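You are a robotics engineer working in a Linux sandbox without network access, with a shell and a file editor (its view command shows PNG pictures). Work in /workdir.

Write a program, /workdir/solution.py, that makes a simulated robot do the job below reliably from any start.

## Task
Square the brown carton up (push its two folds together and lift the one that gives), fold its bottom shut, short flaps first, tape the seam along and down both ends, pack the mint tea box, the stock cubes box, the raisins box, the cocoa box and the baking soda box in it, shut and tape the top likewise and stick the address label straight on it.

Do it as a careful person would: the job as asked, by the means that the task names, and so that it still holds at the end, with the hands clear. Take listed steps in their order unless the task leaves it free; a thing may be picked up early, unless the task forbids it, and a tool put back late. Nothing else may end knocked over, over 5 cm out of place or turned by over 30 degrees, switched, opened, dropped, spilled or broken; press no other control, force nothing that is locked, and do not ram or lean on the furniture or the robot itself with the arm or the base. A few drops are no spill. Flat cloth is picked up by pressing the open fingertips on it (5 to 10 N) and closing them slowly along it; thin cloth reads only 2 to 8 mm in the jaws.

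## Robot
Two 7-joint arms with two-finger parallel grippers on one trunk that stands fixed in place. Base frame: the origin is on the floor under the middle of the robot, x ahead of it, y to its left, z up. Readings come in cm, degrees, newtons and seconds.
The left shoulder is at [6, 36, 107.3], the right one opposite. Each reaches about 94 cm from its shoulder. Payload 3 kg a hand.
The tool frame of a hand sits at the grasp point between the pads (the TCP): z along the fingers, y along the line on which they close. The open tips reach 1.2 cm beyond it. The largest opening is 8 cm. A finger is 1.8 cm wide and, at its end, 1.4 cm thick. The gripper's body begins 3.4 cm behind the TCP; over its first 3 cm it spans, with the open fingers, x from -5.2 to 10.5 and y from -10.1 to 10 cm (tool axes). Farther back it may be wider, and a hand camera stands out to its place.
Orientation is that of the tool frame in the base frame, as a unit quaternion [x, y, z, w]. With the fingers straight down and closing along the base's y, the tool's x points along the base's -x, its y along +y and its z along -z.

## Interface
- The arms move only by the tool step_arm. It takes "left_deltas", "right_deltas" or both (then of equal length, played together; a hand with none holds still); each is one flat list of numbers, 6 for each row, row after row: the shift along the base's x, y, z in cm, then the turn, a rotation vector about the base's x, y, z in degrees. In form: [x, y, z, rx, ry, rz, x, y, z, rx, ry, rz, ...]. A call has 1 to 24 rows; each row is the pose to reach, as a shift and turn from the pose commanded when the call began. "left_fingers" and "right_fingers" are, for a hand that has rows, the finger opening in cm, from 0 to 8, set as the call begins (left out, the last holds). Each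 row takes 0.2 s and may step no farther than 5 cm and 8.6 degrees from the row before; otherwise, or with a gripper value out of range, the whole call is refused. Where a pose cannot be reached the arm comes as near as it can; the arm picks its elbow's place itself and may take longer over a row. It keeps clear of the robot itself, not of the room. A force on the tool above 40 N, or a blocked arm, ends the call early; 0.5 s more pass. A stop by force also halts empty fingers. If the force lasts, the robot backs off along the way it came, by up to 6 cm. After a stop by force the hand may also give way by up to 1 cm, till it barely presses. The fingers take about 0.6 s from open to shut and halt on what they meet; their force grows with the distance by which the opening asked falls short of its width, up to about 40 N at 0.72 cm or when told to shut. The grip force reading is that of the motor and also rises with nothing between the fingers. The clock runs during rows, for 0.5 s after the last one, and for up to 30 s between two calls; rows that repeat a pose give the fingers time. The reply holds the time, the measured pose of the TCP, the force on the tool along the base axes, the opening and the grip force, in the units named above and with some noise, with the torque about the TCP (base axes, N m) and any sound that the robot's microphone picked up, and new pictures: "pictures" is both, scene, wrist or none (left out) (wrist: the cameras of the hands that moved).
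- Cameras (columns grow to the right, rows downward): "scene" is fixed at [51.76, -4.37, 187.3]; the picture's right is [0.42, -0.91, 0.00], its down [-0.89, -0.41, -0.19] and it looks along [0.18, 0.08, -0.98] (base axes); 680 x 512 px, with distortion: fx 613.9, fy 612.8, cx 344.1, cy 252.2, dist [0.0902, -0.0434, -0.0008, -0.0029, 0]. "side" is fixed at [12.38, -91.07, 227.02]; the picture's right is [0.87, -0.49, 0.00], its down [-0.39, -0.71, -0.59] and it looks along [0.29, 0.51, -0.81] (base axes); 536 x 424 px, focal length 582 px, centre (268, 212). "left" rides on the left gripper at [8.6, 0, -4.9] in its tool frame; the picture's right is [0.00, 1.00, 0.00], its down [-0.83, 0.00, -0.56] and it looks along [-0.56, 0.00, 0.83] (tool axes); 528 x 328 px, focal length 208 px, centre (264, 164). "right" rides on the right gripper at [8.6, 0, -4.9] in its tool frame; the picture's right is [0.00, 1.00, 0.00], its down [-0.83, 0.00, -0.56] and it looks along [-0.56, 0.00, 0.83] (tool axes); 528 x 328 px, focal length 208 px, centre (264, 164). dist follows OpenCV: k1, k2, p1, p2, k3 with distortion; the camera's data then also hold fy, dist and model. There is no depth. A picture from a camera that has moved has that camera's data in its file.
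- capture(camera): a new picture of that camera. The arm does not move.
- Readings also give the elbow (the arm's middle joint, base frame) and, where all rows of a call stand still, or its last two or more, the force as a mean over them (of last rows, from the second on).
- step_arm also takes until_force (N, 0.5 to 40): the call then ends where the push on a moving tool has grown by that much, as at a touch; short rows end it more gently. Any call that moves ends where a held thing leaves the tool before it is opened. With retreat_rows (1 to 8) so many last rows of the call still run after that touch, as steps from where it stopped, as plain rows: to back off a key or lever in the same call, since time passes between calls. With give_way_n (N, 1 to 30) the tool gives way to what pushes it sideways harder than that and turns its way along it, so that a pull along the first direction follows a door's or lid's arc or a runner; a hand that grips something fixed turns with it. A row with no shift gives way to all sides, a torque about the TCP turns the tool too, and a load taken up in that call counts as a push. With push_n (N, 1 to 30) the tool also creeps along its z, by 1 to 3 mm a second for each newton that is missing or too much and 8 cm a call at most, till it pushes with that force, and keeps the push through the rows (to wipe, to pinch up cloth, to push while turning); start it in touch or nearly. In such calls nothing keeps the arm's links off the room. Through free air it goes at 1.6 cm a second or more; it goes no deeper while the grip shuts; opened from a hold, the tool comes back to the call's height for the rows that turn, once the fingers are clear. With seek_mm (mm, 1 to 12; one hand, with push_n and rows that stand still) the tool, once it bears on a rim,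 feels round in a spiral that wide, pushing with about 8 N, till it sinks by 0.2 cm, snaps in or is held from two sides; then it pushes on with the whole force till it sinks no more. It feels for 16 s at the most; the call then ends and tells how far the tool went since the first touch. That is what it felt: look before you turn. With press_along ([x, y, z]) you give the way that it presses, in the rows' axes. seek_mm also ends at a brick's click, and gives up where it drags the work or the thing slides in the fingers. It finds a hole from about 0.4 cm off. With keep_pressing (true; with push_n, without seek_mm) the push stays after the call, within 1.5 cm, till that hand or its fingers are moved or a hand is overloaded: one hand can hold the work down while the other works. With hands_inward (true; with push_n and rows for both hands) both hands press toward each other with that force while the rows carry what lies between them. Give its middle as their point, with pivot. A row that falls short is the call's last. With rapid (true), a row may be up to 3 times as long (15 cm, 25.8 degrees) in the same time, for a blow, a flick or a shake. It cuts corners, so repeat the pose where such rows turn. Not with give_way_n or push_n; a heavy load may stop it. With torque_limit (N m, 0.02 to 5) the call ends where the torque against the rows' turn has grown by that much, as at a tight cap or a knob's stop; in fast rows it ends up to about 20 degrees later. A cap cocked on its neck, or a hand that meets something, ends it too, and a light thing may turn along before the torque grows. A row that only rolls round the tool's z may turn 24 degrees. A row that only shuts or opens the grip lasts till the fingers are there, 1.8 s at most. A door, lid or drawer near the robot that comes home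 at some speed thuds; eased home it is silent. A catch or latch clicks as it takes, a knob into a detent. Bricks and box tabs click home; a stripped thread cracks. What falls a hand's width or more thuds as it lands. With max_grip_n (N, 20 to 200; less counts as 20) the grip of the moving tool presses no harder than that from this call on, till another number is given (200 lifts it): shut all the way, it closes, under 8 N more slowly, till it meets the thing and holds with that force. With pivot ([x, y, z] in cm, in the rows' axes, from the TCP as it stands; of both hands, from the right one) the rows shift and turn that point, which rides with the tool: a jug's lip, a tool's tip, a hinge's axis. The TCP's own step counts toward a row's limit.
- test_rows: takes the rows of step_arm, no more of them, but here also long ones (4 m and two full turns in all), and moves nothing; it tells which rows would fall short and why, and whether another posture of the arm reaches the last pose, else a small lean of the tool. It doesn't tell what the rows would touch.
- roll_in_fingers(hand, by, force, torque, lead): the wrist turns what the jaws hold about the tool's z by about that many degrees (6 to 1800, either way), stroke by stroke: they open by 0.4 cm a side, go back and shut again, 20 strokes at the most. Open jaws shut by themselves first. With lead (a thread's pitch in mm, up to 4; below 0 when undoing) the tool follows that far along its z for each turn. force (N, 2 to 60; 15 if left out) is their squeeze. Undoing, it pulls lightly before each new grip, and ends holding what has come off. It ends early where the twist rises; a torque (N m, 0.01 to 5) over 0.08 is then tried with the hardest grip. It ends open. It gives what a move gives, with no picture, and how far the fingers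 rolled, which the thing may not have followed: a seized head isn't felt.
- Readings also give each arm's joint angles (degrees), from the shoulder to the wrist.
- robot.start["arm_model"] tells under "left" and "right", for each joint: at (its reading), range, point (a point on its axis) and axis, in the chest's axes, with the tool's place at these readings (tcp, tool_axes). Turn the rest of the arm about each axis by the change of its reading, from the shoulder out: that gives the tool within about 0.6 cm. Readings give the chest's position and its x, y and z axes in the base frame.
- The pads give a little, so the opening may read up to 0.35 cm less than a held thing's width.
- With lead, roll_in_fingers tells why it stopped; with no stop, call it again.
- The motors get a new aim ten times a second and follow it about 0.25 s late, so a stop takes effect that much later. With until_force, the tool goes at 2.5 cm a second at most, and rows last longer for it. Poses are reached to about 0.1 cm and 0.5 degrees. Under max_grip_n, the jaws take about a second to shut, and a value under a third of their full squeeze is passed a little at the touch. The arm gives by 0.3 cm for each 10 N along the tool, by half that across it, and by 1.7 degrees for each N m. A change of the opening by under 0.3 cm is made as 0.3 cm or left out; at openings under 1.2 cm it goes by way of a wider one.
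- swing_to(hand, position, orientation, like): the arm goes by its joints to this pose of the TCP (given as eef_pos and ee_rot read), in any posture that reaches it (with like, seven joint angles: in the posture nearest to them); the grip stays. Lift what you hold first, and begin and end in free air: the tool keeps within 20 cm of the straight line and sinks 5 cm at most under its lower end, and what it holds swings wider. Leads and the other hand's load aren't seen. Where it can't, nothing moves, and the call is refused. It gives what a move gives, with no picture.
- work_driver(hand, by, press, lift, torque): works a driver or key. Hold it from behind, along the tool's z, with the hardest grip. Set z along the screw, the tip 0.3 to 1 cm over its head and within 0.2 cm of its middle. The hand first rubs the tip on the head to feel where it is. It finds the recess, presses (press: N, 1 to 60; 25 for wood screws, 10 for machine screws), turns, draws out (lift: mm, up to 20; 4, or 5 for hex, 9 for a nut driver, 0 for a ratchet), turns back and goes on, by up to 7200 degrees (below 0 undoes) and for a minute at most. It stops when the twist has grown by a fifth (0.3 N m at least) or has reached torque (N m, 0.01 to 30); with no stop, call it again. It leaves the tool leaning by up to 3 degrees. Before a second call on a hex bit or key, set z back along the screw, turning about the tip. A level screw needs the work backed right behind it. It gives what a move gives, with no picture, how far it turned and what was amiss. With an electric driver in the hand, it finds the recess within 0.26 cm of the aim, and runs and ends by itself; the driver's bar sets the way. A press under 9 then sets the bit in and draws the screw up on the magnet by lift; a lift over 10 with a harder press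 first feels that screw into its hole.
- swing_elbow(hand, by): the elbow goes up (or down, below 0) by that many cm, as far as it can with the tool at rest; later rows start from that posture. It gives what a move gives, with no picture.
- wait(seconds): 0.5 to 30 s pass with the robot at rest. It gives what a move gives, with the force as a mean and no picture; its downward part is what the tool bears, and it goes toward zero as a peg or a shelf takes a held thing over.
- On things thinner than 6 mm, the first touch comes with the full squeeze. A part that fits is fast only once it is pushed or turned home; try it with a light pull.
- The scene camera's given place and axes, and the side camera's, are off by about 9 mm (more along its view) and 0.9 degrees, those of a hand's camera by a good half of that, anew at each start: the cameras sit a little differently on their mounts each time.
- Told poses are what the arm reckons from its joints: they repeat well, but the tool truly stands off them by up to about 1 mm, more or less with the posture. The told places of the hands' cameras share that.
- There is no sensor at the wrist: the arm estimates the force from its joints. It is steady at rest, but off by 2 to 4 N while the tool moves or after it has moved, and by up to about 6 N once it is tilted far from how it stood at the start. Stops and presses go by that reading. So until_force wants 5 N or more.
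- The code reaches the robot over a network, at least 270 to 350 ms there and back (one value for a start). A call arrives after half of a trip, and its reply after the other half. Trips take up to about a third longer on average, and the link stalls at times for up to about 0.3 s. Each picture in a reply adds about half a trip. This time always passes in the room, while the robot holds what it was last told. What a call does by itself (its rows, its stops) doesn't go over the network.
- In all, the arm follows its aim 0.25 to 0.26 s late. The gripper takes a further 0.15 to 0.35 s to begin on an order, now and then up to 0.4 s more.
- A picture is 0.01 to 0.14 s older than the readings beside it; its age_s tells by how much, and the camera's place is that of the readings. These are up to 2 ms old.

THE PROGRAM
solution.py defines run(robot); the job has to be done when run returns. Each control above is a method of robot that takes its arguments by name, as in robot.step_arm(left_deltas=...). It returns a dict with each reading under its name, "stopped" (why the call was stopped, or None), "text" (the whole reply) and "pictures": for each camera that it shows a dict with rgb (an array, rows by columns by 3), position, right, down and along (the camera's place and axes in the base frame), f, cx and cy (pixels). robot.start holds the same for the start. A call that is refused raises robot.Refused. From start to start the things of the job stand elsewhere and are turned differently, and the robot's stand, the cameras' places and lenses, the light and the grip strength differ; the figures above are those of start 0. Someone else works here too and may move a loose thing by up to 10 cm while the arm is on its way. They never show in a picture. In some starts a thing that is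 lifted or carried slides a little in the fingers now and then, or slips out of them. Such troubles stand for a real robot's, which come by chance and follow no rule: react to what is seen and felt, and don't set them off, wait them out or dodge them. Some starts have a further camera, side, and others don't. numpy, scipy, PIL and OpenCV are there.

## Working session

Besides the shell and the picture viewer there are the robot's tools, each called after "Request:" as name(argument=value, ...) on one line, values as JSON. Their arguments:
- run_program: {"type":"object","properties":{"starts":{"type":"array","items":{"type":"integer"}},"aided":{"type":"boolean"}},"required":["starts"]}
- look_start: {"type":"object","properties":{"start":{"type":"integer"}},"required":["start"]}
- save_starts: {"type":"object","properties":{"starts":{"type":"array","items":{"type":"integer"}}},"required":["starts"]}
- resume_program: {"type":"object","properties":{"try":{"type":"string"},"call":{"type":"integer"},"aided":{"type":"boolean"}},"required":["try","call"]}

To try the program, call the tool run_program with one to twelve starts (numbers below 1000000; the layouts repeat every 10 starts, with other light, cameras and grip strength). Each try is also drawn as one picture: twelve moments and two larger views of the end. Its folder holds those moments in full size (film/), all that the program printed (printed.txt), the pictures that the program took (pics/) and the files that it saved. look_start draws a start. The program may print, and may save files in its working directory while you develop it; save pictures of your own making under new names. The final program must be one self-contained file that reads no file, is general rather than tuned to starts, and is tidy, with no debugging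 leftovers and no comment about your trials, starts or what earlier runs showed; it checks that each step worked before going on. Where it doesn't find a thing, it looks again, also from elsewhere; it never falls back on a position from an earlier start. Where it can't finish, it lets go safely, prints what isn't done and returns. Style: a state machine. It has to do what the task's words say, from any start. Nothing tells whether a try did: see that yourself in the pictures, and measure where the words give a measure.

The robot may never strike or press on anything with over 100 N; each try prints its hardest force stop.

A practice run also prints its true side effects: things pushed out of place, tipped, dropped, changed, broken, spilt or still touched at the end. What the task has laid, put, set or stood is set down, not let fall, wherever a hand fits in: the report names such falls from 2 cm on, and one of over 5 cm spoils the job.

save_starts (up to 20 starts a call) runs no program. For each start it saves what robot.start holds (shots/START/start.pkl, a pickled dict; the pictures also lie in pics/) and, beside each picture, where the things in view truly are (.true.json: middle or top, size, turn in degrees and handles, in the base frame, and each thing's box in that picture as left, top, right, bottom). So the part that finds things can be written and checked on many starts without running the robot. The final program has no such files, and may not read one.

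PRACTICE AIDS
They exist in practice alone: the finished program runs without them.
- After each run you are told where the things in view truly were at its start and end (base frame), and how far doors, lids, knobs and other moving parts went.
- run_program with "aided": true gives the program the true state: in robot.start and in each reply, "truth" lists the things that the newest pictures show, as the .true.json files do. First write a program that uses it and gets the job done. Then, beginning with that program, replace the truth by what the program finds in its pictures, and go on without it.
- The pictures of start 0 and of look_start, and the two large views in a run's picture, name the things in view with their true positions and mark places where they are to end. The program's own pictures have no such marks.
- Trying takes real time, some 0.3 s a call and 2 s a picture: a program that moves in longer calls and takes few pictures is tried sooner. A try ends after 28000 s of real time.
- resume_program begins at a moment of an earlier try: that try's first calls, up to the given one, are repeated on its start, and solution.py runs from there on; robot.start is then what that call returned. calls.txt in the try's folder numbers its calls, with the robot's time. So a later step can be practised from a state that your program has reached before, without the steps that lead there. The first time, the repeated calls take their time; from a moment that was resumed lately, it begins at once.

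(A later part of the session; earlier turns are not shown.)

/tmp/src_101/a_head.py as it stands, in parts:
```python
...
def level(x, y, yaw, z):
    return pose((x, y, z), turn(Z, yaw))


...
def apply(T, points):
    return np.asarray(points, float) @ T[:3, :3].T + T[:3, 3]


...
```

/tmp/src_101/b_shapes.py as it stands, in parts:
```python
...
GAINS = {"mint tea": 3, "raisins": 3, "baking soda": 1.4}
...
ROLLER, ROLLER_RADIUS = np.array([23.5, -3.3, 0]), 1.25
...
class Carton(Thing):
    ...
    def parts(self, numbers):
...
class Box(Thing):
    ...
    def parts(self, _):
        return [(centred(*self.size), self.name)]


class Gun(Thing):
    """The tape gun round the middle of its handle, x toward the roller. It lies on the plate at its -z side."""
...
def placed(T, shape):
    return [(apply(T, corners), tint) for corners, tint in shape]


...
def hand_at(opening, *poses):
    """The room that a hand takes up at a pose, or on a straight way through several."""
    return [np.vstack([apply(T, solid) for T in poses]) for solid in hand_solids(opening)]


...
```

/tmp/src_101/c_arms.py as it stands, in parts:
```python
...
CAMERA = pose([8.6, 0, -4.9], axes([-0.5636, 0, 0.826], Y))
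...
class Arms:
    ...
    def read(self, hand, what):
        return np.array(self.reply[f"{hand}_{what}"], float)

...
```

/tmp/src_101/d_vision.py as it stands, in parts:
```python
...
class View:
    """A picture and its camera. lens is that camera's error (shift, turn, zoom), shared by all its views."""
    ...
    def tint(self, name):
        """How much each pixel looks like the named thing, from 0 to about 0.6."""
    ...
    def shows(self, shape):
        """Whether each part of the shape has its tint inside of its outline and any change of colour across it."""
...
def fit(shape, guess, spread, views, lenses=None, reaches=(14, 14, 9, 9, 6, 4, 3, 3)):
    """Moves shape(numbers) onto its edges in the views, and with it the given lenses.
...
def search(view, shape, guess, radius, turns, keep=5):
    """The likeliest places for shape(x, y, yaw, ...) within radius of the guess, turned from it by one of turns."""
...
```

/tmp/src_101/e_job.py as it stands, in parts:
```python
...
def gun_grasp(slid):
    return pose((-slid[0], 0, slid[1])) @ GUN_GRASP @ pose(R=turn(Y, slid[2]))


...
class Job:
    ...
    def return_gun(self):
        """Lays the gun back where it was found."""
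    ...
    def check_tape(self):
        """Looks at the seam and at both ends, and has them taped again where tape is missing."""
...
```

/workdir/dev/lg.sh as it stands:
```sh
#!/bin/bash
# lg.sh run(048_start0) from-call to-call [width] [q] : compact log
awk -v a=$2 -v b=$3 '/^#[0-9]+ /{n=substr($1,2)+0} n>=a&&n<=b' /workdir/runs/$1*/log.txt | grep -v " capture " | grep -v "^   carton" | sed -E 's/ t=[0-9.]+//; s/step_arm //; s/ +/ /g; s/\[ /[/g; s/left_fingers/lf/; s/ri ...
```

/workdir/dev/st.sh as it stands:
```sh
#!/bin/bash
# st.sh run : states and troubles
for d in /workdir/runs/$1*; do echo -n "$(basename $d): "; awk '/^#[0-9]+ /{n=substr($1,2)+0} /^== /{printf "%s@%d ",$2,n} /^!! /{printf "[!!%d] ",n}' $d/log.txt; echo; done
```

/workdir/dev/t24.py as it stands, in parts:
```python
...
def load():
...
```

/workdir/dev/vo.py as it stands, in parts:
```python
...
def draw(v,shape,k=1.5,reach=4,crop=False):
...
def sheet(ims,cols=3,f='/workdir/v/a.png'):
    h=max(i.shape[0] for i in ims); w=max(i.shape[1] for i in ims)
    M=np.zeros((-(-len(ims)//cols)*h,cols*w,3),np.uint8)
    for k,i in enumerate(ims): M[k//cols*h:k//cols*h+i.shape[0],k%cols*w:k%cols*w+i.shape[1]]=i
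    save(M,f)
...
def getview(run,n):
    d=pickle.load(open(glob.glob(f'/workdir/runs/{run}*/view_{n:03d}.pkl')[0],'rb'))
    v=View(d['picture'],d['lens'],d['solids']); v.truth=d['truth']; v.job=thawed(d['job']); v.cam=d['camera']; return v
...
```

View /workdir/v/a.png

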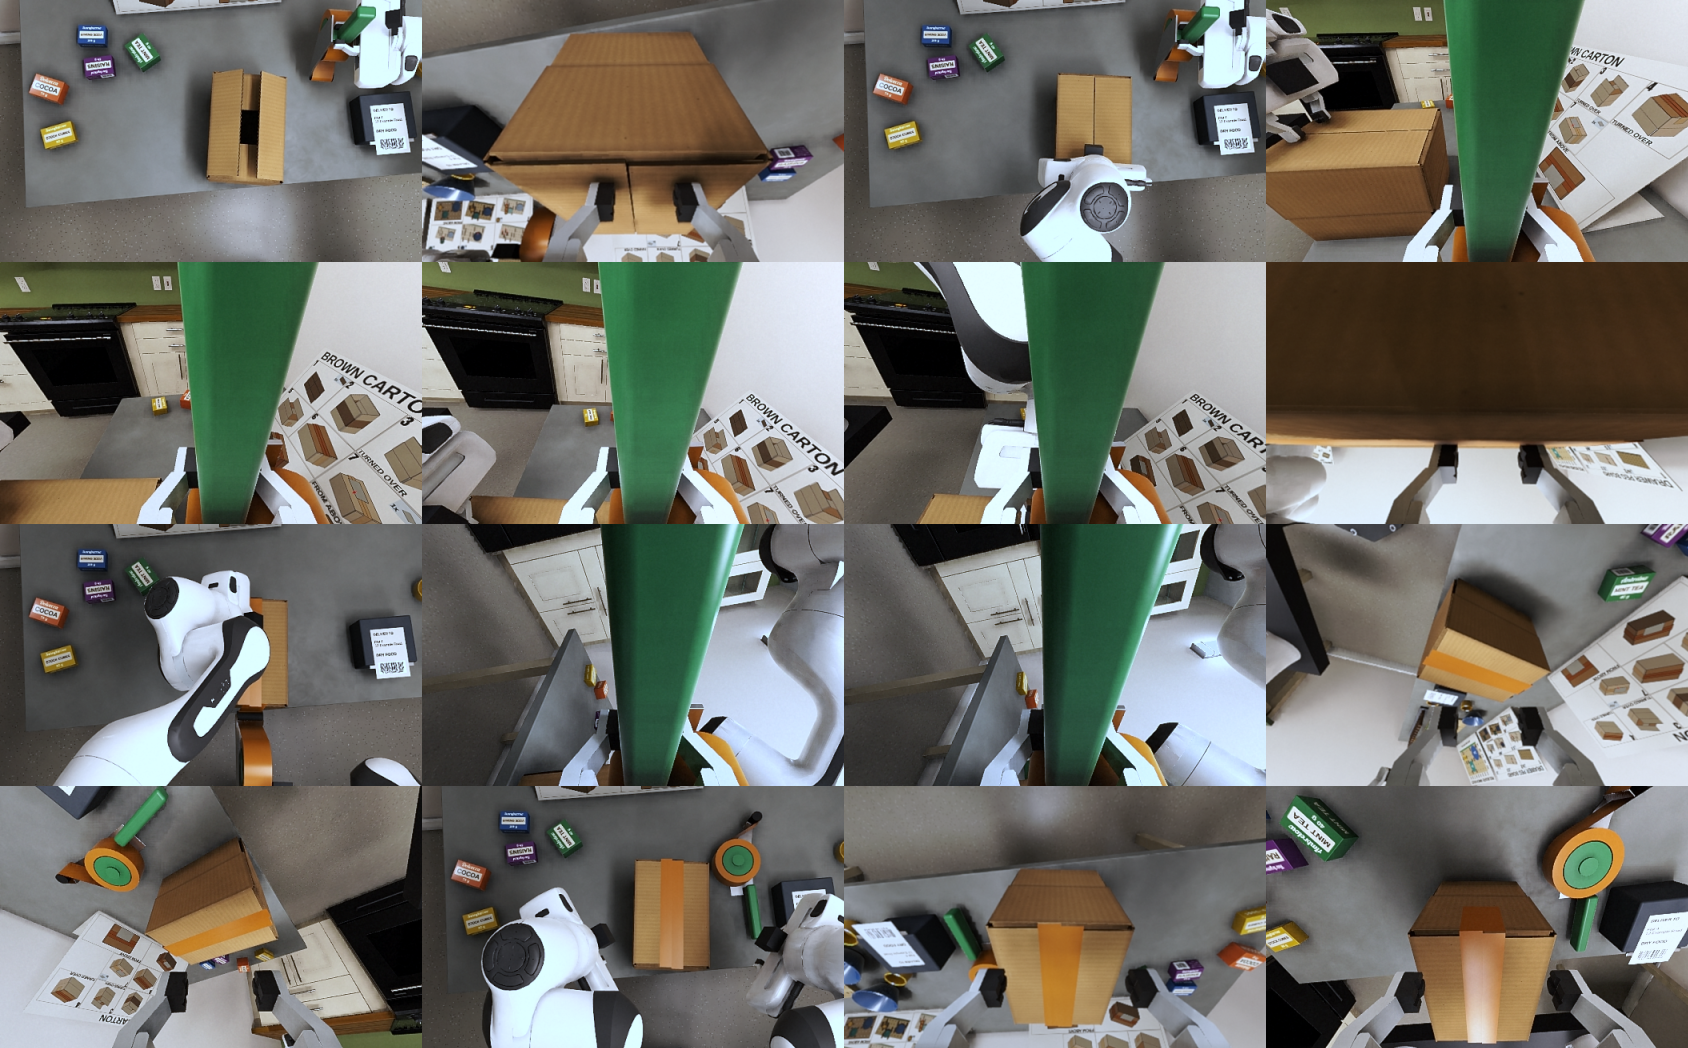

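```bash
cd /workdir; cat > dev/t48.py <<'EOF'
import re,glob,sys
for r in sorted(sum((glob.glob(f'/workdir/runs/{a}*') for a in sys.argv[1:]),[])):
    t=open(r+'/log.txt').read()
    for m in list(re.finditer(r'== end_tape\n(.*?)== return_gun(.*?)== check_tape(.*?)==',t,re.S))[:4]:
        s=m.group(1); out=[]
        for l in s.split('\n'):
            if l.startswith('    fit ?'): out.append('G'+re.search(r'-> (\[.*)',l).group(1).replace('  ',' '))
            elif '|r ' in l:
                F=re.search(r'\|r .*?F=\[(.*?)\]',l).group(1).split(); h=re.search(r'heard: ([a-z, ]*)',l)
                out.append(f'F{F[0]},{F[2]}'+(' '+h.group(1).replace(', ','+') if h else ''))
        print(r[-2:],'BAD ' if 'tape is missing' in m.group(3) else 'ok  ',' | '.join(out))
EOF
python3 dev/t48.py 101_ 098_
```

```text
41 ok   F2.7,-3.7 | F-5.1,-3.8 rip+rip | F-0.9,-3.9 snap | F3.8,-3.3
41 ok   F3.8,-3.4 | G[-0.  0.2 -1.9 -0.1 0.8] 1.00 | F-6.1,-1.4 rip+rip+snap+rip | F-1.8,-4.6 snap | F1.3,-2.6
42 ok   F-0.9,-5.1 | F-11.1,-3.4 rip+rip | G[ 0.2 0.3 -1.8 0.  0.6] 1.00 | F-5.1,-4.6 snap | F-1.1,-4.
42 ok   F-0.8,-4.8 | G[ 0.1 0.3 -1.3 0.  0.6] 1.00 | F-13.4,-2.9 rip+rip+snap+rip | F-7.4,-3.3 snap | F-1.6,-3.7
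43 ok   F-0.9,-4.8 | G[ 0.1 0. -1.4 0.  0.2] 1.00 | F-11.7,-2.7 rip+rip | F-5.2,-6.4 snap | F0.,-5.7
44 ok   F1.1,-3. | F-11.8,-2.9 rip+rip | G[ 0.4 0.1 -0.7 -0.1 1. ] 0.98 | F-5.1,-4.5 snap | F0.5,-3.
44 ok   F0.1,-1.3 | G[ 0.1 0. -4.3 -0.1 0.7] 0.88 | F-10.4,-1.6 rip+rip+snap+rip | F-4.3,-3.2 snap | F-0.2,-6.
45 ok   F-0.6,-8.3 rip | G[-0.1 0.1 -0.1 -0.1 0.7] 0.94 | F-7.9,-6.8 rip+rip | F-1.5,-9.5 snap | F0.9,-8.2
45 ok   F0.7,-9.6 | G[-0.2 0.1 -1.1 -0.1 0.8] 0.92 | F-12.2,-7.3 rip+rip+snap+rip | G[ 0.1 0.2 2.1 -0.1 2.1] 0.76 | F-4.,-9.4 rip+snap | F-0.3,-9.
46 ok   F1.6,-1.6 | G[ 0.3 0.3 -1.1 -0.  0.8] 0.97 | F-8.1,-0.1 rip+rip | G[ 0.4 0.2 -0.6 0.  4.4] 0.97 | F-3.6,0.4 snap | F1.6,-2.1
46 ok   F0.8,-1.3 | G[-0.  0.2 -0.9 -0.1 1. ] 1.00 | F-9.,1.1 rip+rip+snap+rip | G[ 0.1 0.2 -0. -0.  5.1] 1.00 | F-3.2,-1.2 snap | F0.4,-1.9
47 ok   F-1.3,-1.2 | G[ 0.2 0.4 -1.4 -0.  0.4] 1.00 | F-8.7,-1. rip+rip | F-4.8,-2.6 snap | F0.7,-0.1
48 ok   F-2.,-0.1 | F-12.1,-0.5 rip+rip | F-7.3,1. snap | F-1.4,-0.7
48 ok   F-1.,-0.8 | F-12.8,0.2 rip+rip+snap+rip | G[-0.2 -0.1 0.5 -0.2 -0.1] 0.99 | F-7.,-3. snap | F-0.3,-0.5
49 ok   F0.6,-0.3 | G[ 0.1 0.1 -1.6 -0.1 0.2] 0.97 | F-5.9,-2.4 rip+rip | G[ 0.2 0.1 -1.5 -0.1 4.7] 0.95 | F-4.4,-2.4 snap | F1.7,-1.7
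49 ok   F0.4,-3.2 | F-4.6,-0.5 rip+rip+snap+rip | G[ 0.2 0.2 -1.4 -0.1 5.7] 0.95 | F-3.,-0.5 snap | F2.6,-4.2
50 ok   F-1.4,-1.4 | G[-0.1 0. -4.6 -0.1 1. ] 0.92 | F-10.4,1.7 rip+rip | F-5.8,-0.4 snap | F-0.9,-0.6
50 ok   F-1.8,-0.8 | G[ 0.1 0.3 -1.7 -0.1 1.2] 0.97 | F-10.8,-1. rip+rip+snap+rip | G[ 0.8 -0.4 5.3 0.1 -0.4] 0.86 | F-6.4,-1.7 snap | F-2.,-0.5
51 BAD  F0.5,-6.1 | G[-0.2 0. -1.1 -0.2 0.6] 0.82 | F1.4,-6.4 | F1.9,-5.7 | F-0.2,-4.7 snap | F1.4,-5.4
51 BAD  F1.2,-6.6 | G[-0.1 -0. -0.7 -0.2 0.4] 0.87 | F-1.8,-5.9 | F0.6,-6.2 snap | F-0.1,-6.1
51 BAD  F0.7,-5.7 | G[-0.2 -0.1 -0.5 -0.2 0.8] 0.86 | F0.8,-7.3 | F-0.9,-4.4 snap | F1.1,-7.3
51 BAD  F1.7,-5.4 | F-0.2,-5.4 | F-0.7,-6.3 snap | F2.,-5.8
52 ok   F4.,-3.3 | G[ 0.  0. -0.8 -0.1 1.2] 0.96 | F-6.5,-1.1 rip+rip | G[0. 0. 0. 0. 0.] 0.00 | G[ 0. -0.  0. -0.1 6.6] 0.98 | F-4.9,-0.3 snap | F2.2,-1.8
52 ok   F5.7,-2.7 | G[-0.1 0.1 -1.1 -0.2 1.5] 0.97 | F-5.9,0.4 rip+rip+snap+rip | G[-0.1 -0.  0.1 -0.1 6.9] 1.00 | F-4.4,-0.3 snap | F3.1,-2.8
53 ok   F1.8,-4.3 | F-9.,-2.4 rip+rip | F-3.6,-4.1 snap | F3.,-4.9
54 BAD  F5.4,-1.4 | G[ 0.6 -0.4 4.5 0.1 -0.4] 0.91 | F-0.5,0.8 | G[-0. -0.4 4.1 0.1 1.4] 0.91 | F2.4,-2.4 snap | F6.7,-1.5
54 BAD  F5.1,-0.8 | G[ 0.7 -0.4 5.1 0.1 -0.3] 0.93 | F-0.8,0.1 | G[-0. -0.5 5.3 0.1 0.9] 0.92 | F3.1,-2.4 snap | F6.,-0.7
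54 BAD  F6.7,-1.8 | G[ 0.6 -0.5 3.5 0.1 -0.2] 0.92 | F-1.6,-0.4 | G[ 0.2 -0.5 3.2 0.1 0.2] 0.83 | F2.5,-2.8 snap | F5.2,-2.4
54 BAD  F5.9,-1.1 | G[ 0.7 -0.4 5.  0.1 -0.3] 0.93 | F-1.5,-0.6 | G[ 0.1 -0.5 4.8 0.1 1.3] 0.88 | F1.7,-2. snap | F6.1,-1.2
55 ok   F2.8,-5.1 | G[-0. -0.2 0. -0.2 0.4] 0.99 | F-7.5,-2.9 rip+rip | G[ 0. -0.1 -0.2 -0.2 0.8] 1.00 | F-3.9,-6.2 snap | F1.4,-4.
55 ok   F0.7,-5. | G[-0.2 0. -1.2 -0.2 1. ] 0.98 | F-11.9,-4.3 rip+rip+snap+rip | G[-0.1 0. -1.3 -0.2 1.7] 0.96 | F-4.9,-3.1 snap | F1.9,-4.8
56 ok   F-2.1,-5.6 | G[ 0.  0.1 -0.5 0.  0.1] 0.98 | F-9.1,-4.2 rip+rip | F-7.8,-5.6 snap | F-0.9,-6.8
56 ok   F-2.3,-3.8 | G[-0.1 0. -0.5 -0.  0.7] 1.00 | F-10.8,-4.6 rip+rip+snap+rip | F-5.9,-7.7 snap | F-1.7,-5.4
57 ok   F0.8,-5.3 rip | G[-0.2 -0.1 3.5 -0.2 1.5] 0.97 | F-7.4,-3.2 rip+rip | G[-0.2 -0.1 3.4 -0.1 1.6] 0.94 | F-5.2,-5.5 snap | F2.4,-5.
57 ok   F0.5,-3.9 rip | G[ 0.1 -0.2 -0. -0.2 0.9] 0.88 | F-9.7,-3.4 rip+rip+snap+rip | G[ 0.2 -0.2 -0.3 -0.1 1. ] 0.85 | F-5.,-7.4 snap | F0.4,-4.5
58 ok   F-1.3,0.4 | G[-0. -0.3 -0.8 -0.1 0.5] 0.88 | F-13.,1.7 rip+rip | G[ 0.1 -0.2 -0.6 -0.1 0.3] 0.76 | F-6.4,-4.1 snap | F-1.6,0.6
58 ok   F-2.,-1.5 | G[-0.3 0. -1.3 -0.2 1.1] 0.91 | F-14.9,1.9 rip+rip+snap+rip | F-7.8,-2.8 snap | F-0.2,-1.7
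59 ok   F4.2,-0.5 | F-3.7,0.8 rip+rip | F-1.5,-0.9 snap | F4.8,-1.
59 BAD  F3.8,-0.8 | G[ 0.5 -0.6 5.4 0.1 -0.7] 0.91 | F-6.3,-0.3 | F-1.4,-0.2 snap | F4.3,-1.6
59 BAD  F3.5,-0.9 | G[ 0.6 -0.6 5.  0.1 -0.7] 0.90 | F-5.7,0.6 | F-1.9,-0.9 snap | F5.5,-1.7
59 BAD  F4.9,-1.8 | G[ 0.6 -0.5 5.2 0.1 -0.8] 0.90 | F-2.8,-0.8 | F0.6,-2.7 snap  | F5.5,-2.3
```

```bash
cd /workdir; cat > dev/t49.py <<'EOF'
exec(open('/workdir/dev/vo.py').read())
ims=[]
for run,n in (('101_start54',125),('101_start54',127),('101_start51',None)):
    if n is None: continue
    v=getview(run,n); J=v.job
    T=v.told@np.linalg.inv(CAMERA); 
    T=J.arms.aim['right']
    def shape(slid): return placed(T @ level(0, *slid[3:], 0) @ np.linalg.inv(gun_grasp(slid)), J.gun.parts())
    v.masked=hand_at(2.2,T)
    print(J.slid,v.shows(shape(J.slid)),fit(shape,J.slid,[2,1,8,.3,3],[v],reaches=(3,3)),fit(shape,J.slid,np.array([2,1,8,.3,3])/20,[v],reaches=(3,3)))
    f=fit(shape,[0,0,0,0,0],[2,1,8,.3,3],[v],reaches=(20, 14, 14, 9, 9, 6, 4, 3, 3)); print(f)
    ims+=[draw(v,shape(J.slid),1.5),draw(v,shape(f[0]),1.5)]
sheet(ims,2)
EOF
python3 dev/t49.py; dev/st.sh 101_start51 | cut -c1-500
```

```text
[ 0.22 -0.01 -1.18  0.2   0.21] False (array([ 0.21,  0.05, -0.39,  0.05,  0.95]), np.float64(0.5604395604395604)) (array([ 0.22, -0.01, -1.18,  0.2 ,  0.21]), np.float64(0.1875))
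(array([ 0.6 , -0.54,  5.  ,  0.1 , -0.4 ]), np.float64(0.9230769230769231))
[ 0.62 -0.45  4.55  0.14 -0.37] False (array([ 0.62, -0.38,  3.74,  0.05,  1.36]), np.float64(0.39285714285714285)) (array([ 0.63, -0.45,  4.53,  0.14, -0.36]), np.float64(0.15730337078651685))
(array([ 0.29, -0.37,  3.94,  0.01,  1.96]), np.float64(0.9102564102564102))
101_start51: survey@0 make_room@14 make_room@24 slide_flat@24 make_room@34 slide_flat@34 square_up@34 stand_up@51 fold_short_flaps@70 fold_long_flaps@80 take_gun@91 start_tape@99 [!!115] recover@115 find_gun@126 take_gun@132 start_tape@140 tape_seam@155 end_tape@165 return_gun@177 check_tape@182 [!!192] recover@192 take_gun@198 start_tape@206 tape_seam@221 end_tape@231 return_gun@241 check_tape@246 [!!256] recover@256 take_gun@261 start_tape@269 [!!285] recover@285 find_gun@296 take_gun@302 star
```

View /workdir/v/a.png

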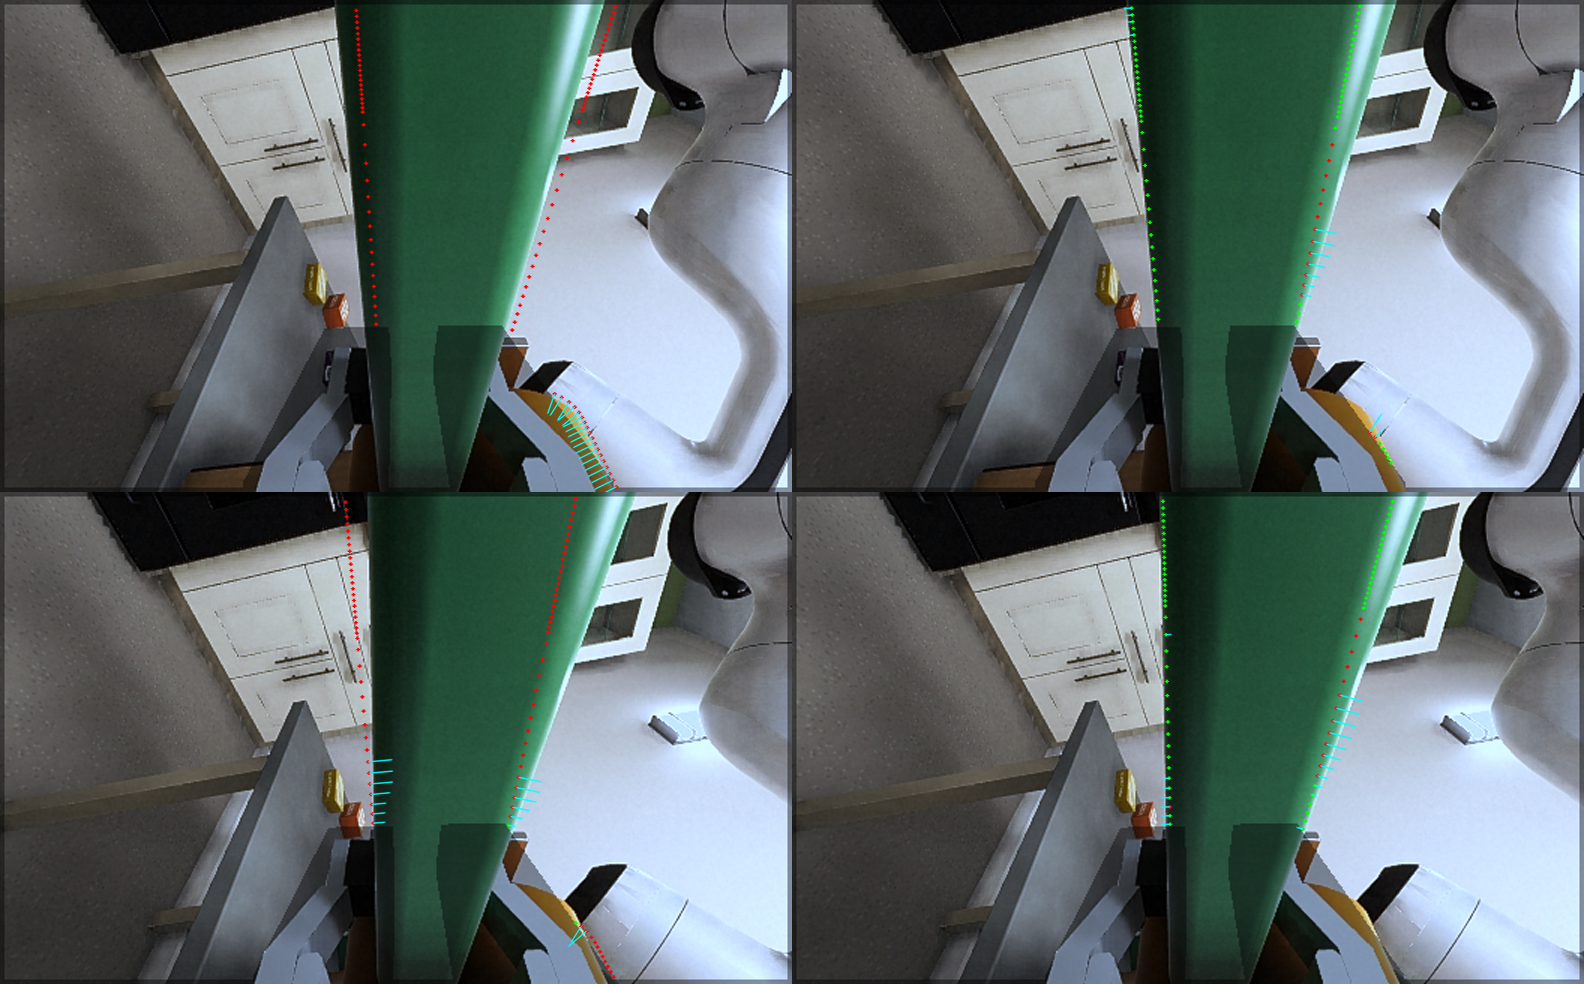

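```bash
cd /workdir; cat > dev/t50.py <<'EOF'
exec(open('/workdir/dev/vo.py').read())
import re
data=[]
for r in sorted(glob.glob('/workdir/runs/098_*')+glob.glob('/workdir/runs/101_*')):
    state=None; seq=None; k=0
    for l in open(r+'/log.txt'):
        if l.startswith('== '):
            state=l.split()[1]
            if state=='take_gun': seq=[]; k+=1; data.append((r[-2:],k,seq)) if k<5 else None
        m=re.match(r'#(\d+) capture camera=right',l)
        if m and state in('take_gun','start_tape','tape_seam','end_tape'):
            d=pickle.load(open(f'{r}/view_{int(m.group(1)):03d}.pkl','rb'))
            if d['job'][2]['held'].get('right'):
                seq.append(dict(n=int(m.group(1)),state=state,picture=d['picture'],lens=d['lens'],truth=d['truth'].get('green tape gun')))
data=[d for d in data if d[2]]
pickle.dump(data,open('/workdir/dev/heldviews.pkl','wb')); print(len(data),sum(len(d[2]) for d in data)); print(data[0][2][1]['truth'])
EOF
python3 dev/t50.py; dev/lg.sh 101_start51 91 165 170 | grep -v "fit carton 3" | head -75
```

```text
44 280
== take_gun
#92 |l p=[36.0 34.0 106.] F=[1.1 -1.0 0.4] |r p=[36.0 -33.9 106.0] F=[0.1 0.9 0.5] 
#93 rf=4.2 |r p=[66.8 -18.3 88.0] F=[-1.7 -1.2 -1.8] 
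 fit tape gun 1 views [61.3 -17.7 -7.0] -> [61.2 -17.7 -7.0] 0.89
#95 |r p=[66.8 -18.4 80.6] F=[-2.2 1.2 -0.9] 
#96 until_force=10 |r p=[66.7 -18.4 76.0] F=[-0.8 0.5 -1.1] 
#97 rf=0.0 |r p=[66.7 -18.4 76.0] F=[-0.8 -0.3 -1.5] 
 fit ? 1 views [0 0 0 0 0] -> [-0.2 0.0 0.2 -0.0 -0.0] 0.74
 fit ? 1 views [0 0 0 0 5] -> [-1.1 -0.4 -1.2 0.1 4.2] 1.00
#99 |r p=[66.7 -18.4 78.5] F=[0.1 0.7 -4.2] 
== start_tape
#100 |r p=[76.4 -15.8 103.9] F=[0.6 0.6 -5.8] 
#101 |r p=[77.7 -15.5 96.4] F=[0.5 -0.8 -6.8] 
#102 |r p=[77.7 -15.5 96.4] F=[1.3 -0.2 -6.4] 
#103 swing_elbow hand=right by=25 |r p=[77.8 -15.5 96.4] F=[1.4 -0.1 -6.5] right hand OOR: row 1
 fit carton 1 views [62.0 4.1 -9.2 87.7 52.1 95.4 51.9 94.9] -> [62.0 4.1 -9.2 87.7 52.2 95.4 52.0 94.9] 0.94
#105 lf=4.0 |l p=[53.8 5.5 100.3] F=[-0.5 0.4 0.1] 
#106 |l p=[53.8 5.3 93.3] F=[-0.4 1.4 11.4] 
 fit carton 2 views [62.0 4.1 -9.2 87.7 90.0 90.0 90.0 90.0] -> [62.0 3.9 -9.3 87.7 90.0 90.0 90.0 90.0] 0.91
#110 |r p=[80.6 2.0 103.8] F=[2.4 2.4 -4.9] 
#112 |r p=[78.4 2.5 103.8] F=[1.2 0.3 -5.4] 
#113 |r p=[76.2 2.6 103.8] F=[6.2 -1.2 -6.7] 
#114 |r p=[75.6 2.7 103.8] F=[5.5 -0.4 -5.8] 
#115 |r p=[80.5 2.1 103.8] F=[1.0 -0.3 -5.6] 
!! the tape does not stick
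== recover
#116 |l p=[36.0 34.1 105.5] F=[0.2 -1.1 -2.6] 
#117 |r p=[67.9 -18.6 87.1] F=[0.3 0.1 -4.7] 
#118 |r p=[68.0 -18.6 78.7] F=[-0.8 0.5 -3.7] 
#119 until_force=7 |r p=[67.9 -18.6 76.0] F=[-0.1 0.1 -3.0] stopped in row 16 TOUCH
#120 rf=4.2 |r p=[67.9 -18.6 76.0] F=[-1.1 0.2 -0.7] 
#121 |r p=[67.8 -18.5 81.0] F=[-0.9 0.2 0.8] 
#122 |l p=[36.0 34.0 106.] F=[-0.5 0.6 -0.3] |r p=[36.1 -34.1 105.9] F=[-0.3 0.9 -0.7] 
#123 |l p=[55.9 20.0 108.0] F=[-1.2 0.2 -0.6] |r p=[51.1 -9.5 108.0] F=[1.1 -0.4 0.1] 
== find_gun
#127 |l p=[36.0 34.0 106.] F=[1.4 -0.2 -0.8] |r p=[36.1 -34.1 106.0] F=[-1.5 -0.9 -1.0] 
#129 |r p=[71.3 -11.3 100.2] F=[-1.2 0.4 0.5] 
#131 |r p=[77.5 -24.4 100.2] F=[-0.7 0.7 -0.2] 
 fit tape gun 3 views [61.2 -17.7 -7.0 0.0 0.0 0.0] -> [62.5 -17.9 -6.2 -0.7 -1.7 -0.1] 0.80
 fit tape gun 3 views [62.7 -17.7 -7.0 0.0 0.0 0.0] -> [62.5 -17.9 -6.2 -0.7 -1.7 -0.1] 0.80
 fit tape gun 3 views [62.2 -17.7 3.0 -15.0 315.0 0.0] -> [62.5 -17.9 -6.2 -1.0 357.1 -0.1] 0.80
 fit tape gun 3 views [62.7 -18.2 3.0 -15.0 0.0 0.0] -> [62.5 -17.9 -6.2 -0.8 -1.9 -0.1] 0.80
 fit tape gun 3 views [61.7 -16.2 -7.0 0.0 315.0 0.0] -> [62.5 -17.9 -6.2 -0.9 357.3 -0.1] 0.79
 fit tape gun 3 views [62.2 -14.2 343.0 20.0 0.0 0.0] -> [62.6 -17.4 351.7 6.7 -6.4 -0.9] 0.60
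 fit tape gun 3 views [62.2 -17.2 3.0 -15.0 270.0 0.0] -> [62.4 -17.5 1.0 -15.5 300.4 -1.1] 0.40
 fit tape gun 3 views [71.2 -9.7 293.0 45.0 315.0 0.0] -> [70.8 -8.2 290.1 36.9 322.0 -1.3] 0.20
 fit tape gun 3 views [72.7 -8.7 283.0 45.0 225.0 0.0] -> [73.7 -7.0 286.1 31.3 237.9 -1.0] 0.29
 fit tape gun 3 views [62.7 -17.7 3.0 -15.0 45.0 0.0] -> [62.5 -17.9 -6.3 -0.7 -1.1 -0.1] 0.80
 fit tape gun 3 views [73.2 -9.7 263.0 45.0 270.0 0.0] -> [76.0 -6.0 273.4 26.5 237.8 -1.6] 0.30
 fit tape gun 3 views [63.2 -14.2 343.0 20.0 315.0 0.0] -> [63.4 -15.0 344.7 16.8 325.9 -0.5] 0.38
 fit tape gun 3 views [61.7 -16.2 -7.0 0.0 45.0 0.0] -> [62.5 -17.8 -6.4 -0.3 0.4 0.0] 0.80
 fit tape gun 3 views [62.7 -17.7 -7.0 0.0 0.0 0.0] -> [62.5 -17.9 -6.2 -0.7 -1.7 -0.1] 0.80
 fit tape gun 3 views [77.2 -13.2 23.0 20.0 90.0 0.0] -> [77.1 -13.8 24.5 12.3 89.3 -0.4] 0.10
 fit tape gun 3 views [82.7 -9.2 3.0 45.0 270.0 0.0] -> [81.8 -9.8 3.2 53.0 272.5 0.3] 0.06
 fit tape gun 3 views [62.2 -17.7 -7.0 -15.0 0.0 0.0] -> [62.5 -17.9 -6.2 -0.8 -1.9 -0.1] 0.80
 fit tape gun 3 views [62.2 -17.7 -7.0 -15.0 45.0 0.0] -> [62.5 -17.7 -8.0 2.1 19.5 -2.4] 0.63
 fit tape gun 3 views [62.2 -18.2 3.0 -15.0 315.0 0.0] -> [62.5 -17.9 -6.2 -1.0 357.2 -0.1] 0.80
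 fit tape gun 3 views [62.2 -18.2 13.0 -15.0 225.0 0.0] -> [62.6 -17.4 11.7 -5.1 201.4 -1.2] 0.49
 fit tape gun 3 views [61.7 -17.2 -7.0 0.0 45.0 0.0] -> [62.6 -17.8 -6.7 0.6 6.4 -0.9] 0.78
 fit tape gun 3 views [93.7 -19.7 73.0 -15.0 225.0 0.0] -> [95.0 -19.7 76.8 -0.0 219.6 -1.3] 0.14
 fit tape gun 3 views [92.2 -19.7 73.0 0.0 225.0 0.0] -> [92.6 -19.5 73.4 1.9 218.1 -0.1] 0.16
 fit tape gun 3 views [77.7 -13.2 13.0 20.0 45.0 0.0] -> [76.9 -13.8 11.7 12.0 55.7 0.2] 0.11
 fit tape gun 3 views [97.2 -19.2 93.0 20.0 270.0 0.0] -> [96.2 -20.0 87.7 10.9 234.5 -1.0] 0.24
 fit tape gun 3 views [62.7 -17.7 -7.0 0.0 0.0 0.0] -> [62.5 -17.9 -6.2 -0.7 -1.7 -0.1] 0.80
 fit tape gun 3 views [61.7 -17.7 343.0 -15.0 0.0 0.0] -> [62.5 -17.9 353.7 -0.8 -1.8 -0.1] 0.80
 fit tape gun 3 views [62.2 -17.7 343.0 -15.0 45.0 0.0] -> [62.6 -17.8 353.2 0.5 6.5 -0.9] 0.79
 fit tape gun 3 views [63.7 -18.7 -7.0 0.0 90.0 0.0] -> [62.6 -17.8 -5.8 0.2 82.3 -2.4] 0.40
 fit tape gun 3 views [64.2 -19.2 -7.0 0.0 45.0 0.0] -> [62.6 -17.8 -6.4 -0.1 2.5 -0.3] 0.81
 fit tape gun 3 views [62.2 -18.2 343.0 -15.0 225.0 0.0] -> [62.4 -18.4 348.1 -10.6 228.0 -1.1] 0.22
 fit tape gun 3 views [62.7 -17.2 13.0 0.0 180.0 0.0] -> [62.5 -17.1 13.3 0.1 177.9 -0.2] 0.56
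 fit tape gun 3 views [62.2 -18.2 343.0 -15.0 315.0 0.0] -> [62.5 -17.9 353.8 -1.0 357.3 -0.1] 0.80
 fit tape gun 3 views [62.7 -18.2 -7.0 -15.0 270.0 0.0] -> [62.5 -18.0 0.7 -10.4 259.9 -1.2] 0.33
 fit tape gun 3 views [61.2 -17.7 343.0 -15.0 180.0 0.0] -> [62.3 -18.0 352.5 -1.7 168.5 -0.1] 0.42
 fit tape gun 3 views [63.2 -20.2 3.0 0.0 270.0 0.0] -> [62.7 -19.2 7.0 -2.9 258.0 -1.5] 0.29
 fit tape gun 3 views [64.2 -17.7 343.0 -15.0 90.0 0.0] -> [62.7 -17.6 353.4 -1.0 82.0 -2.3] 0.46Traceback (most recent call last):
  File "/workdir/dev/t50.py", line 16, in <module>
    pickle.dump(data,open('/workdir/dev/heldviews.pkl','wb')); print(len(data),sum(len(d[2]) for d in data)); print(data[0][2][1]['truth'])
                                                                                                                    ~~~~~~~~~~^^^
IndexError: list index out of range
```

```bash
cd /workdir; cat > dev/t51.py <<'EOF'
exec(open('/workdir/dev/vo.py').read())
data=pickle.load(open('/workdir/dev/heldviews.pkl','rb'))
gun=Gun([0,0,0])
def setup(d):
    v=View(d['picture'],d['lens'],[]); T=v.told@np.linalg.inv(CAMERA); v.masked=hand_at(2.2,T)
    return v,(lambda slid: placed(T @ level(0, *slid[3:], 0) @ np.linalg.inv(gun_grasp(slid)), gun.parts()))
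def roller(slid): return apply(np.linalg.inv(gun_grasp(slid)),ROLLER)-apply(np.linalg.inv(gun_grasp([0,0,0])),ROLLER)
if __name__=='__main__':
  GAINS['handle']=float(sys.argv[1]); sp=np.array(eval(sys.argv[2]))
  for s,k,seq in data:
    out=[]
    for d in seq:
        v,shape=setup(d)
        f,sup=fit(shape,[0,0,0,0,0],sp,[v],reaches=(20,14,14,9,9,6,4,3,3))
        r=roller(f); out.append(f"{r[0]:4.1f},{r[2]:4.1f}:{int(sup*99):2d}"+('*' if np.linalg.norm(r)>0.8 or sup<0.7 else ' '))
    if any('*' in o for o in out): print(s,k,' '.join(out))
EOF
echo gain1; python3 dev/t51.py 1 "[2,1,8,.3,3]"; echo gain3; python3 dev/t51.py 3 "[2,1,8,.3,3]"
```

```text
gain1
41 1  0.3, 0.0:80   0.1, 0.3:84   0.2, 0.3:97   0.0, 0.3:97   0.8,-1.4:93* -0.0, 0.9:97* -0.0, 0.5:97 
42 2  0.2,-0.1:94   0.3,-0.1:99   0.3,-0.1:99   0.1, 0.0:99   0.1,-0.0:99  -0.2,-2.5:89* -0.1, 0.5:99 
44 2  0.1,-0.1:89  -0.4, 1.3:85*  0.1, 0.8:81  -0.3, 1.0:93* -0.2, 1.0:97* -0.2, 1.1:67* -0.4, 0.9:58*
46 1  0.2,-0.1:96   0.2,-0.0:99   1.1, 0.2:84* -0.0, 0.1:99  -0.0, 0.3:99  -0.1, 0.5:95  -0.3, 0.3:95 
46 2  0.3,-0.0:99   1.1, 0.3:94*  0.3,-0.1:99   0.1,-0.0:97   0.2,-0.2:94   0.2, 0.4:99   0.1, 0.1:99 
47 1  0.3,-0.0:84   0.2, 0.2:96   0.9, 0.1:91*  0.0, 0.2:99   0.0, 0.1:89  -0.0, 0.7:99  -0.1, 0.5:99 
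47 2  0.3,-0.1:94   0.2,-0.0:99   0.0, 0.0: 0*
48 1  0.2, 0.0:66*  0.1, 0.2:99   0.3,-0.1:99   0.1, 0.1:97   0.3,-0.2:96  -0.1, 0.2:85   0.0,-0.0:94 
49 1  0.1, 0.0:97   1.4, 0.4:90* -0.0, 0.2:97  -0.3, 0.4:99   0.8, 0.4:86* -0.2, 0.5:95  -0.4, 0.6:94 
49 2  0.1, 0.1:97  -0.0, 0.2:99  -0.0, 0.2:95  -0.1, 0.6:92  -0.0, 0.1:99  -0.0, 0.8:93   0.2,-2.5:86*
50 1  0.3,-0.1:90   0.1, 1.0:95*  0.1, 0.6:62*  0.1, 1.3:85* -0.3, 1.6:91*  0.1, 0.7:55* -0.1, 0.6:52*
50 2  0.2,-0.1:89  -0.1, 3.9:94*
52 1  0.3,-0.0:81   0.4,-0.1:88   0.1, 0.1:89   0.0, 0.3:97   0.1, 0.2:99  -0.1, 0.2:95   0.0, 0.0: 0*
52 2  0.3, 0.1:80   0.2, 0.2:91   0.3, 0.1:90   0.2, 0.2:99   0.2, 0.1:99   0.2, 0.2:97   0.0, 0.0: 0*
54 1  0.1, 0.0:93   0.0, 0.1:99   0.1, 0.1:99  -0.2, 0.2:99  -0.0, 0.3:95  -0.4,-2.0:90* -0.4,-1.8:89*
54 2  0.1,-0.1:93   0.0, 0.1:97   0.0, 0.0:99  -0.2, 0.3:99  -0.1, 0.3:96  -0.4,-2.1:89* -0.4,-2.1:89*
54 3  0.2, 0.0:92   0.0, 0.6:98   0.1, 0.5:99  -0.1, 0.6:99  -0.1, 0.3:97  -0.4,-1.7:89* -0.5,-1.6:84*
54 4  0.1,-0.0:90   0.1, 0.1:99   0.1, 0.0:99  -0.2, 0.2:99  -0.0, 0.2:96  -0.4,-2.1:89* -0.3,-2.2:90*
56 2  0.2,-0.3:97   0.4, 0.3:93   0.2,-0.1:96   0.1,-0.1:99   1.1,-0.0:85*  0.2, 0.2:99   0.1, 0.0:99 
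57 1  0.4, 0.1:82   0.5,-0.1:81   0.3, 0.1:92   0.4,-0.2:87   1.1,-2.0:78*  0.4,-1.0:94*  0.3,-1.1:93*
57 2  0.3,-0.1:84   0.3,-0.1:76   0.1, 0.2:82   1.5,-1.7:86*  0.1, 0.2:99  -0.1,-0.0:84  -0.1,-0.1:78 
59 2  0.1, 0.1:99  -0.0, 0.2:97   0.0, 0.2:93  -0.0, 0.1:95  -0.0, 0.1:91  -0.3,-2.1:86* -0.3,-2.3:83*
59 3 -0.0, 0.1:97  -0.1, 0.1:97  -0.1, 0.0:93  -0.1, 0.1:96  -0.1, 0.0:95  -0.4,-2.2:87* -0.4,-2.4:84*
gain3
42 1  0.2,-0.5:99   0.2,-0.1:97   0.3,-0.1:97  -0.1, 0.1:99   0.2, 0.2:99  -0.1,-1.5:76* -0.2,-2.6:85*
42 2  0.3,-0.1:99   0.4,-0.3:99   0.3,-0.2:99   0.1,-0.0:99   0.2,-0.1:99  -0.0, 0.4:99  -0.1,-2.7:85*
44 2  0.1,-0.1:99  -0.3, 1.3:99*  0.2, 0.7:89  -0.2, 1.0:95* -0.1, 1.0:99* -0.2, 1.2:75* -0.3, 1.2:96*
46 1  0.2,-0.2:99   0.2,-0.1:99   1.1,-0.1:82*  0.2,-0.3:99   0.0, 0.1:99  -0.1, 0.5:97  -0.1, 0.2:97 
46 2  0.3,-0.1:99   1.1, 0.1:93*  0.3,-0.2:99   0.1,-0.1:97   0.3,-0.4:95   0.1, 0.0:99   0.1,-0.1:99 
47 1  0.3,-0.0:99   0.3, 0.1:99   0.9,-0.4:97*  0.0, 0.1:99   0.1, 0.0:89  -0.1, 0.4:99  -0.1, 0.3:97 
47 2  0.3,-0.1:99   0.2,-0.0:99   0.0, 0.0: 0*
49 1  0.2,-0.0:99   1.4, 0.2:90* -0.1, 0.1:97  -0.4, 0.5:99   0.8, 0.1:87* -0.2, 0.3:99  -0.3, 0.4:99 
49 2  0.2, 0.0:99  -0.2, 0.3:99   0.0,-0.2:95  -0.3, 0.5:92   0.0, 0.0:99  -0.1, 0.7:99   0.2,-2.6:85*
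50 1  0.2,-0.3:99   0.1, 0.7:72   0.1, 0.6:75  -0.1, 1.1:69*  0.1, 0.8:73*  0.0, 0.5:77  -0.1, 0.7:74 
50 2  0.2,-0.2:99  -0.0, 3.7:96*
52 1  0.3,-0.0:97   0.4,-0.1:99   0.2,-0.0:91   0.0, 0.2:99  -0.0, 0.3:99  -0.1, 0.2:99   0.0, 0.0: 0*
52 2  0.4, 0.0:94   0.2, 0.2:99   0.3, 0.0:99   0.3, 0.1:99   0.2, 0.1:99   0.2, 0.1:99   0.1,-0.2:58*
54 1  0.1, 0.1:99   0.1,-0.3:99   0.1, 0.0:99  -0.1, 0.2:99  -0.1,-0.2:92  -0.4,-2.2:88* -0.4, 0.4:99 
54 2  0.1,-0.1:99   0.1,-0.1:99   0.1,-0.1:99  -0.2, 0.1:99  -0.1,-0.2:93  -0.4,-2.3:88* -0.3,-2.4:89*
54 3  0.2, 0.1:99   0.1,-0.0:99   0.1, 0.1:99  -0.2, 0.2:99  -0.1, 0.1:94  -0.4,-1.9:87* -0.5,-1.7:83*
54 4  0.1, 0.1:99   0.1,-0.0:99   0.1, 0.1:99  -0.2,-0.1:99  -0.1,-0.3:94  -0.4,-2.4:88* -0.2,-2.3:88*
56 2  0.2,-0.4:97   0.4, 0.2:93   0.2,-0.2:96   0.2,-0.2:99   1.1,-0.3:86*  0.1,-0.0:99   0.0, 0.1:99 
57 1  0.3, 0.2:97   0.5,-0.1:99   0.4,-0.2:92   0.3,-0.1:97   0.8,-1.5:94*  0.3,-1.1:99*  0.2,-1.0:97*
58 1 -0.1,-0.9:97* -0.0,-0.1:99   0.1,-0.3:99  -0.2,-0.2:99  -0.0,-0.2:99  -0.1,-0.1:99  -0.2,-0.0:94 
59 2  0.2,-0.1:99   0.1,-0.2:97   0.1,-0.2:91   0.1,-0.3:94   0.0,-0.0:93  -0.3,-2.2:85* -0.4,-2.3:85*
59 3  0.1,-0.1:99  -0.0,-0.2:96   0.1,-0.3:93  -0.1,-0.3:94  -0.1,-0.3:96  -0.4,-2.3:86* -0.4,-2.3:85*
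```

```bash
cd /workdir; cat > dev/t52.py <<'EOF'
import sys; A=sys.argv[1:]; __name__='x'
exec(open('/workdir/dev/t51.py').read())
GAINS['handle']=3
ims=[]
for a in A:
    s,k,i=a.split(','); d=[q for x,y,q in data if x==s and y==int(k)][0][int(i)]
    v,shape=setup(d)
    f,sup=fit(shape,[0,0,0,0,0],[2,1,8,.3,3],[v],reaches=(20,14,14,9,9,6,4,3,3)); 
    g,sup2=fit(shape,[0,0,0,0,0],[.2,.1,.8,.3,3],[v],reaches=(20,14,14,9,9,6,4,3,3)); print(a,d['n'],f,sup,g,sup2)
    t=cv2.resize((np.maximum(v.tint('handle'),v.tint('roll'))*400).astype(np.uint8),None,fx=1.5,fy=1.5)
    ims+=[draw(v,shape(f),1.5)[:,270:720],draw(v,shape(g),1.5)[:,270:720],np.dstack([t]*3)[:,270:720]]
sheet(ims,3)
EOF
python3 dev/t52.py 54,1,5 59,2,5
```

```text
54,1,5 125 [ 0.57 -0.62  4.91  0.2  -0.49] 0.8977272727272727 [0.13 0.05 0.63 0.08 0.29] 0.8043478260869565
59,2,5 375 [ 0.49 -0.51  5.33  0.17 -0.72] 0.8604651162790697 [0.05 0.13 1.07 0.04 0.13] 0.8
```

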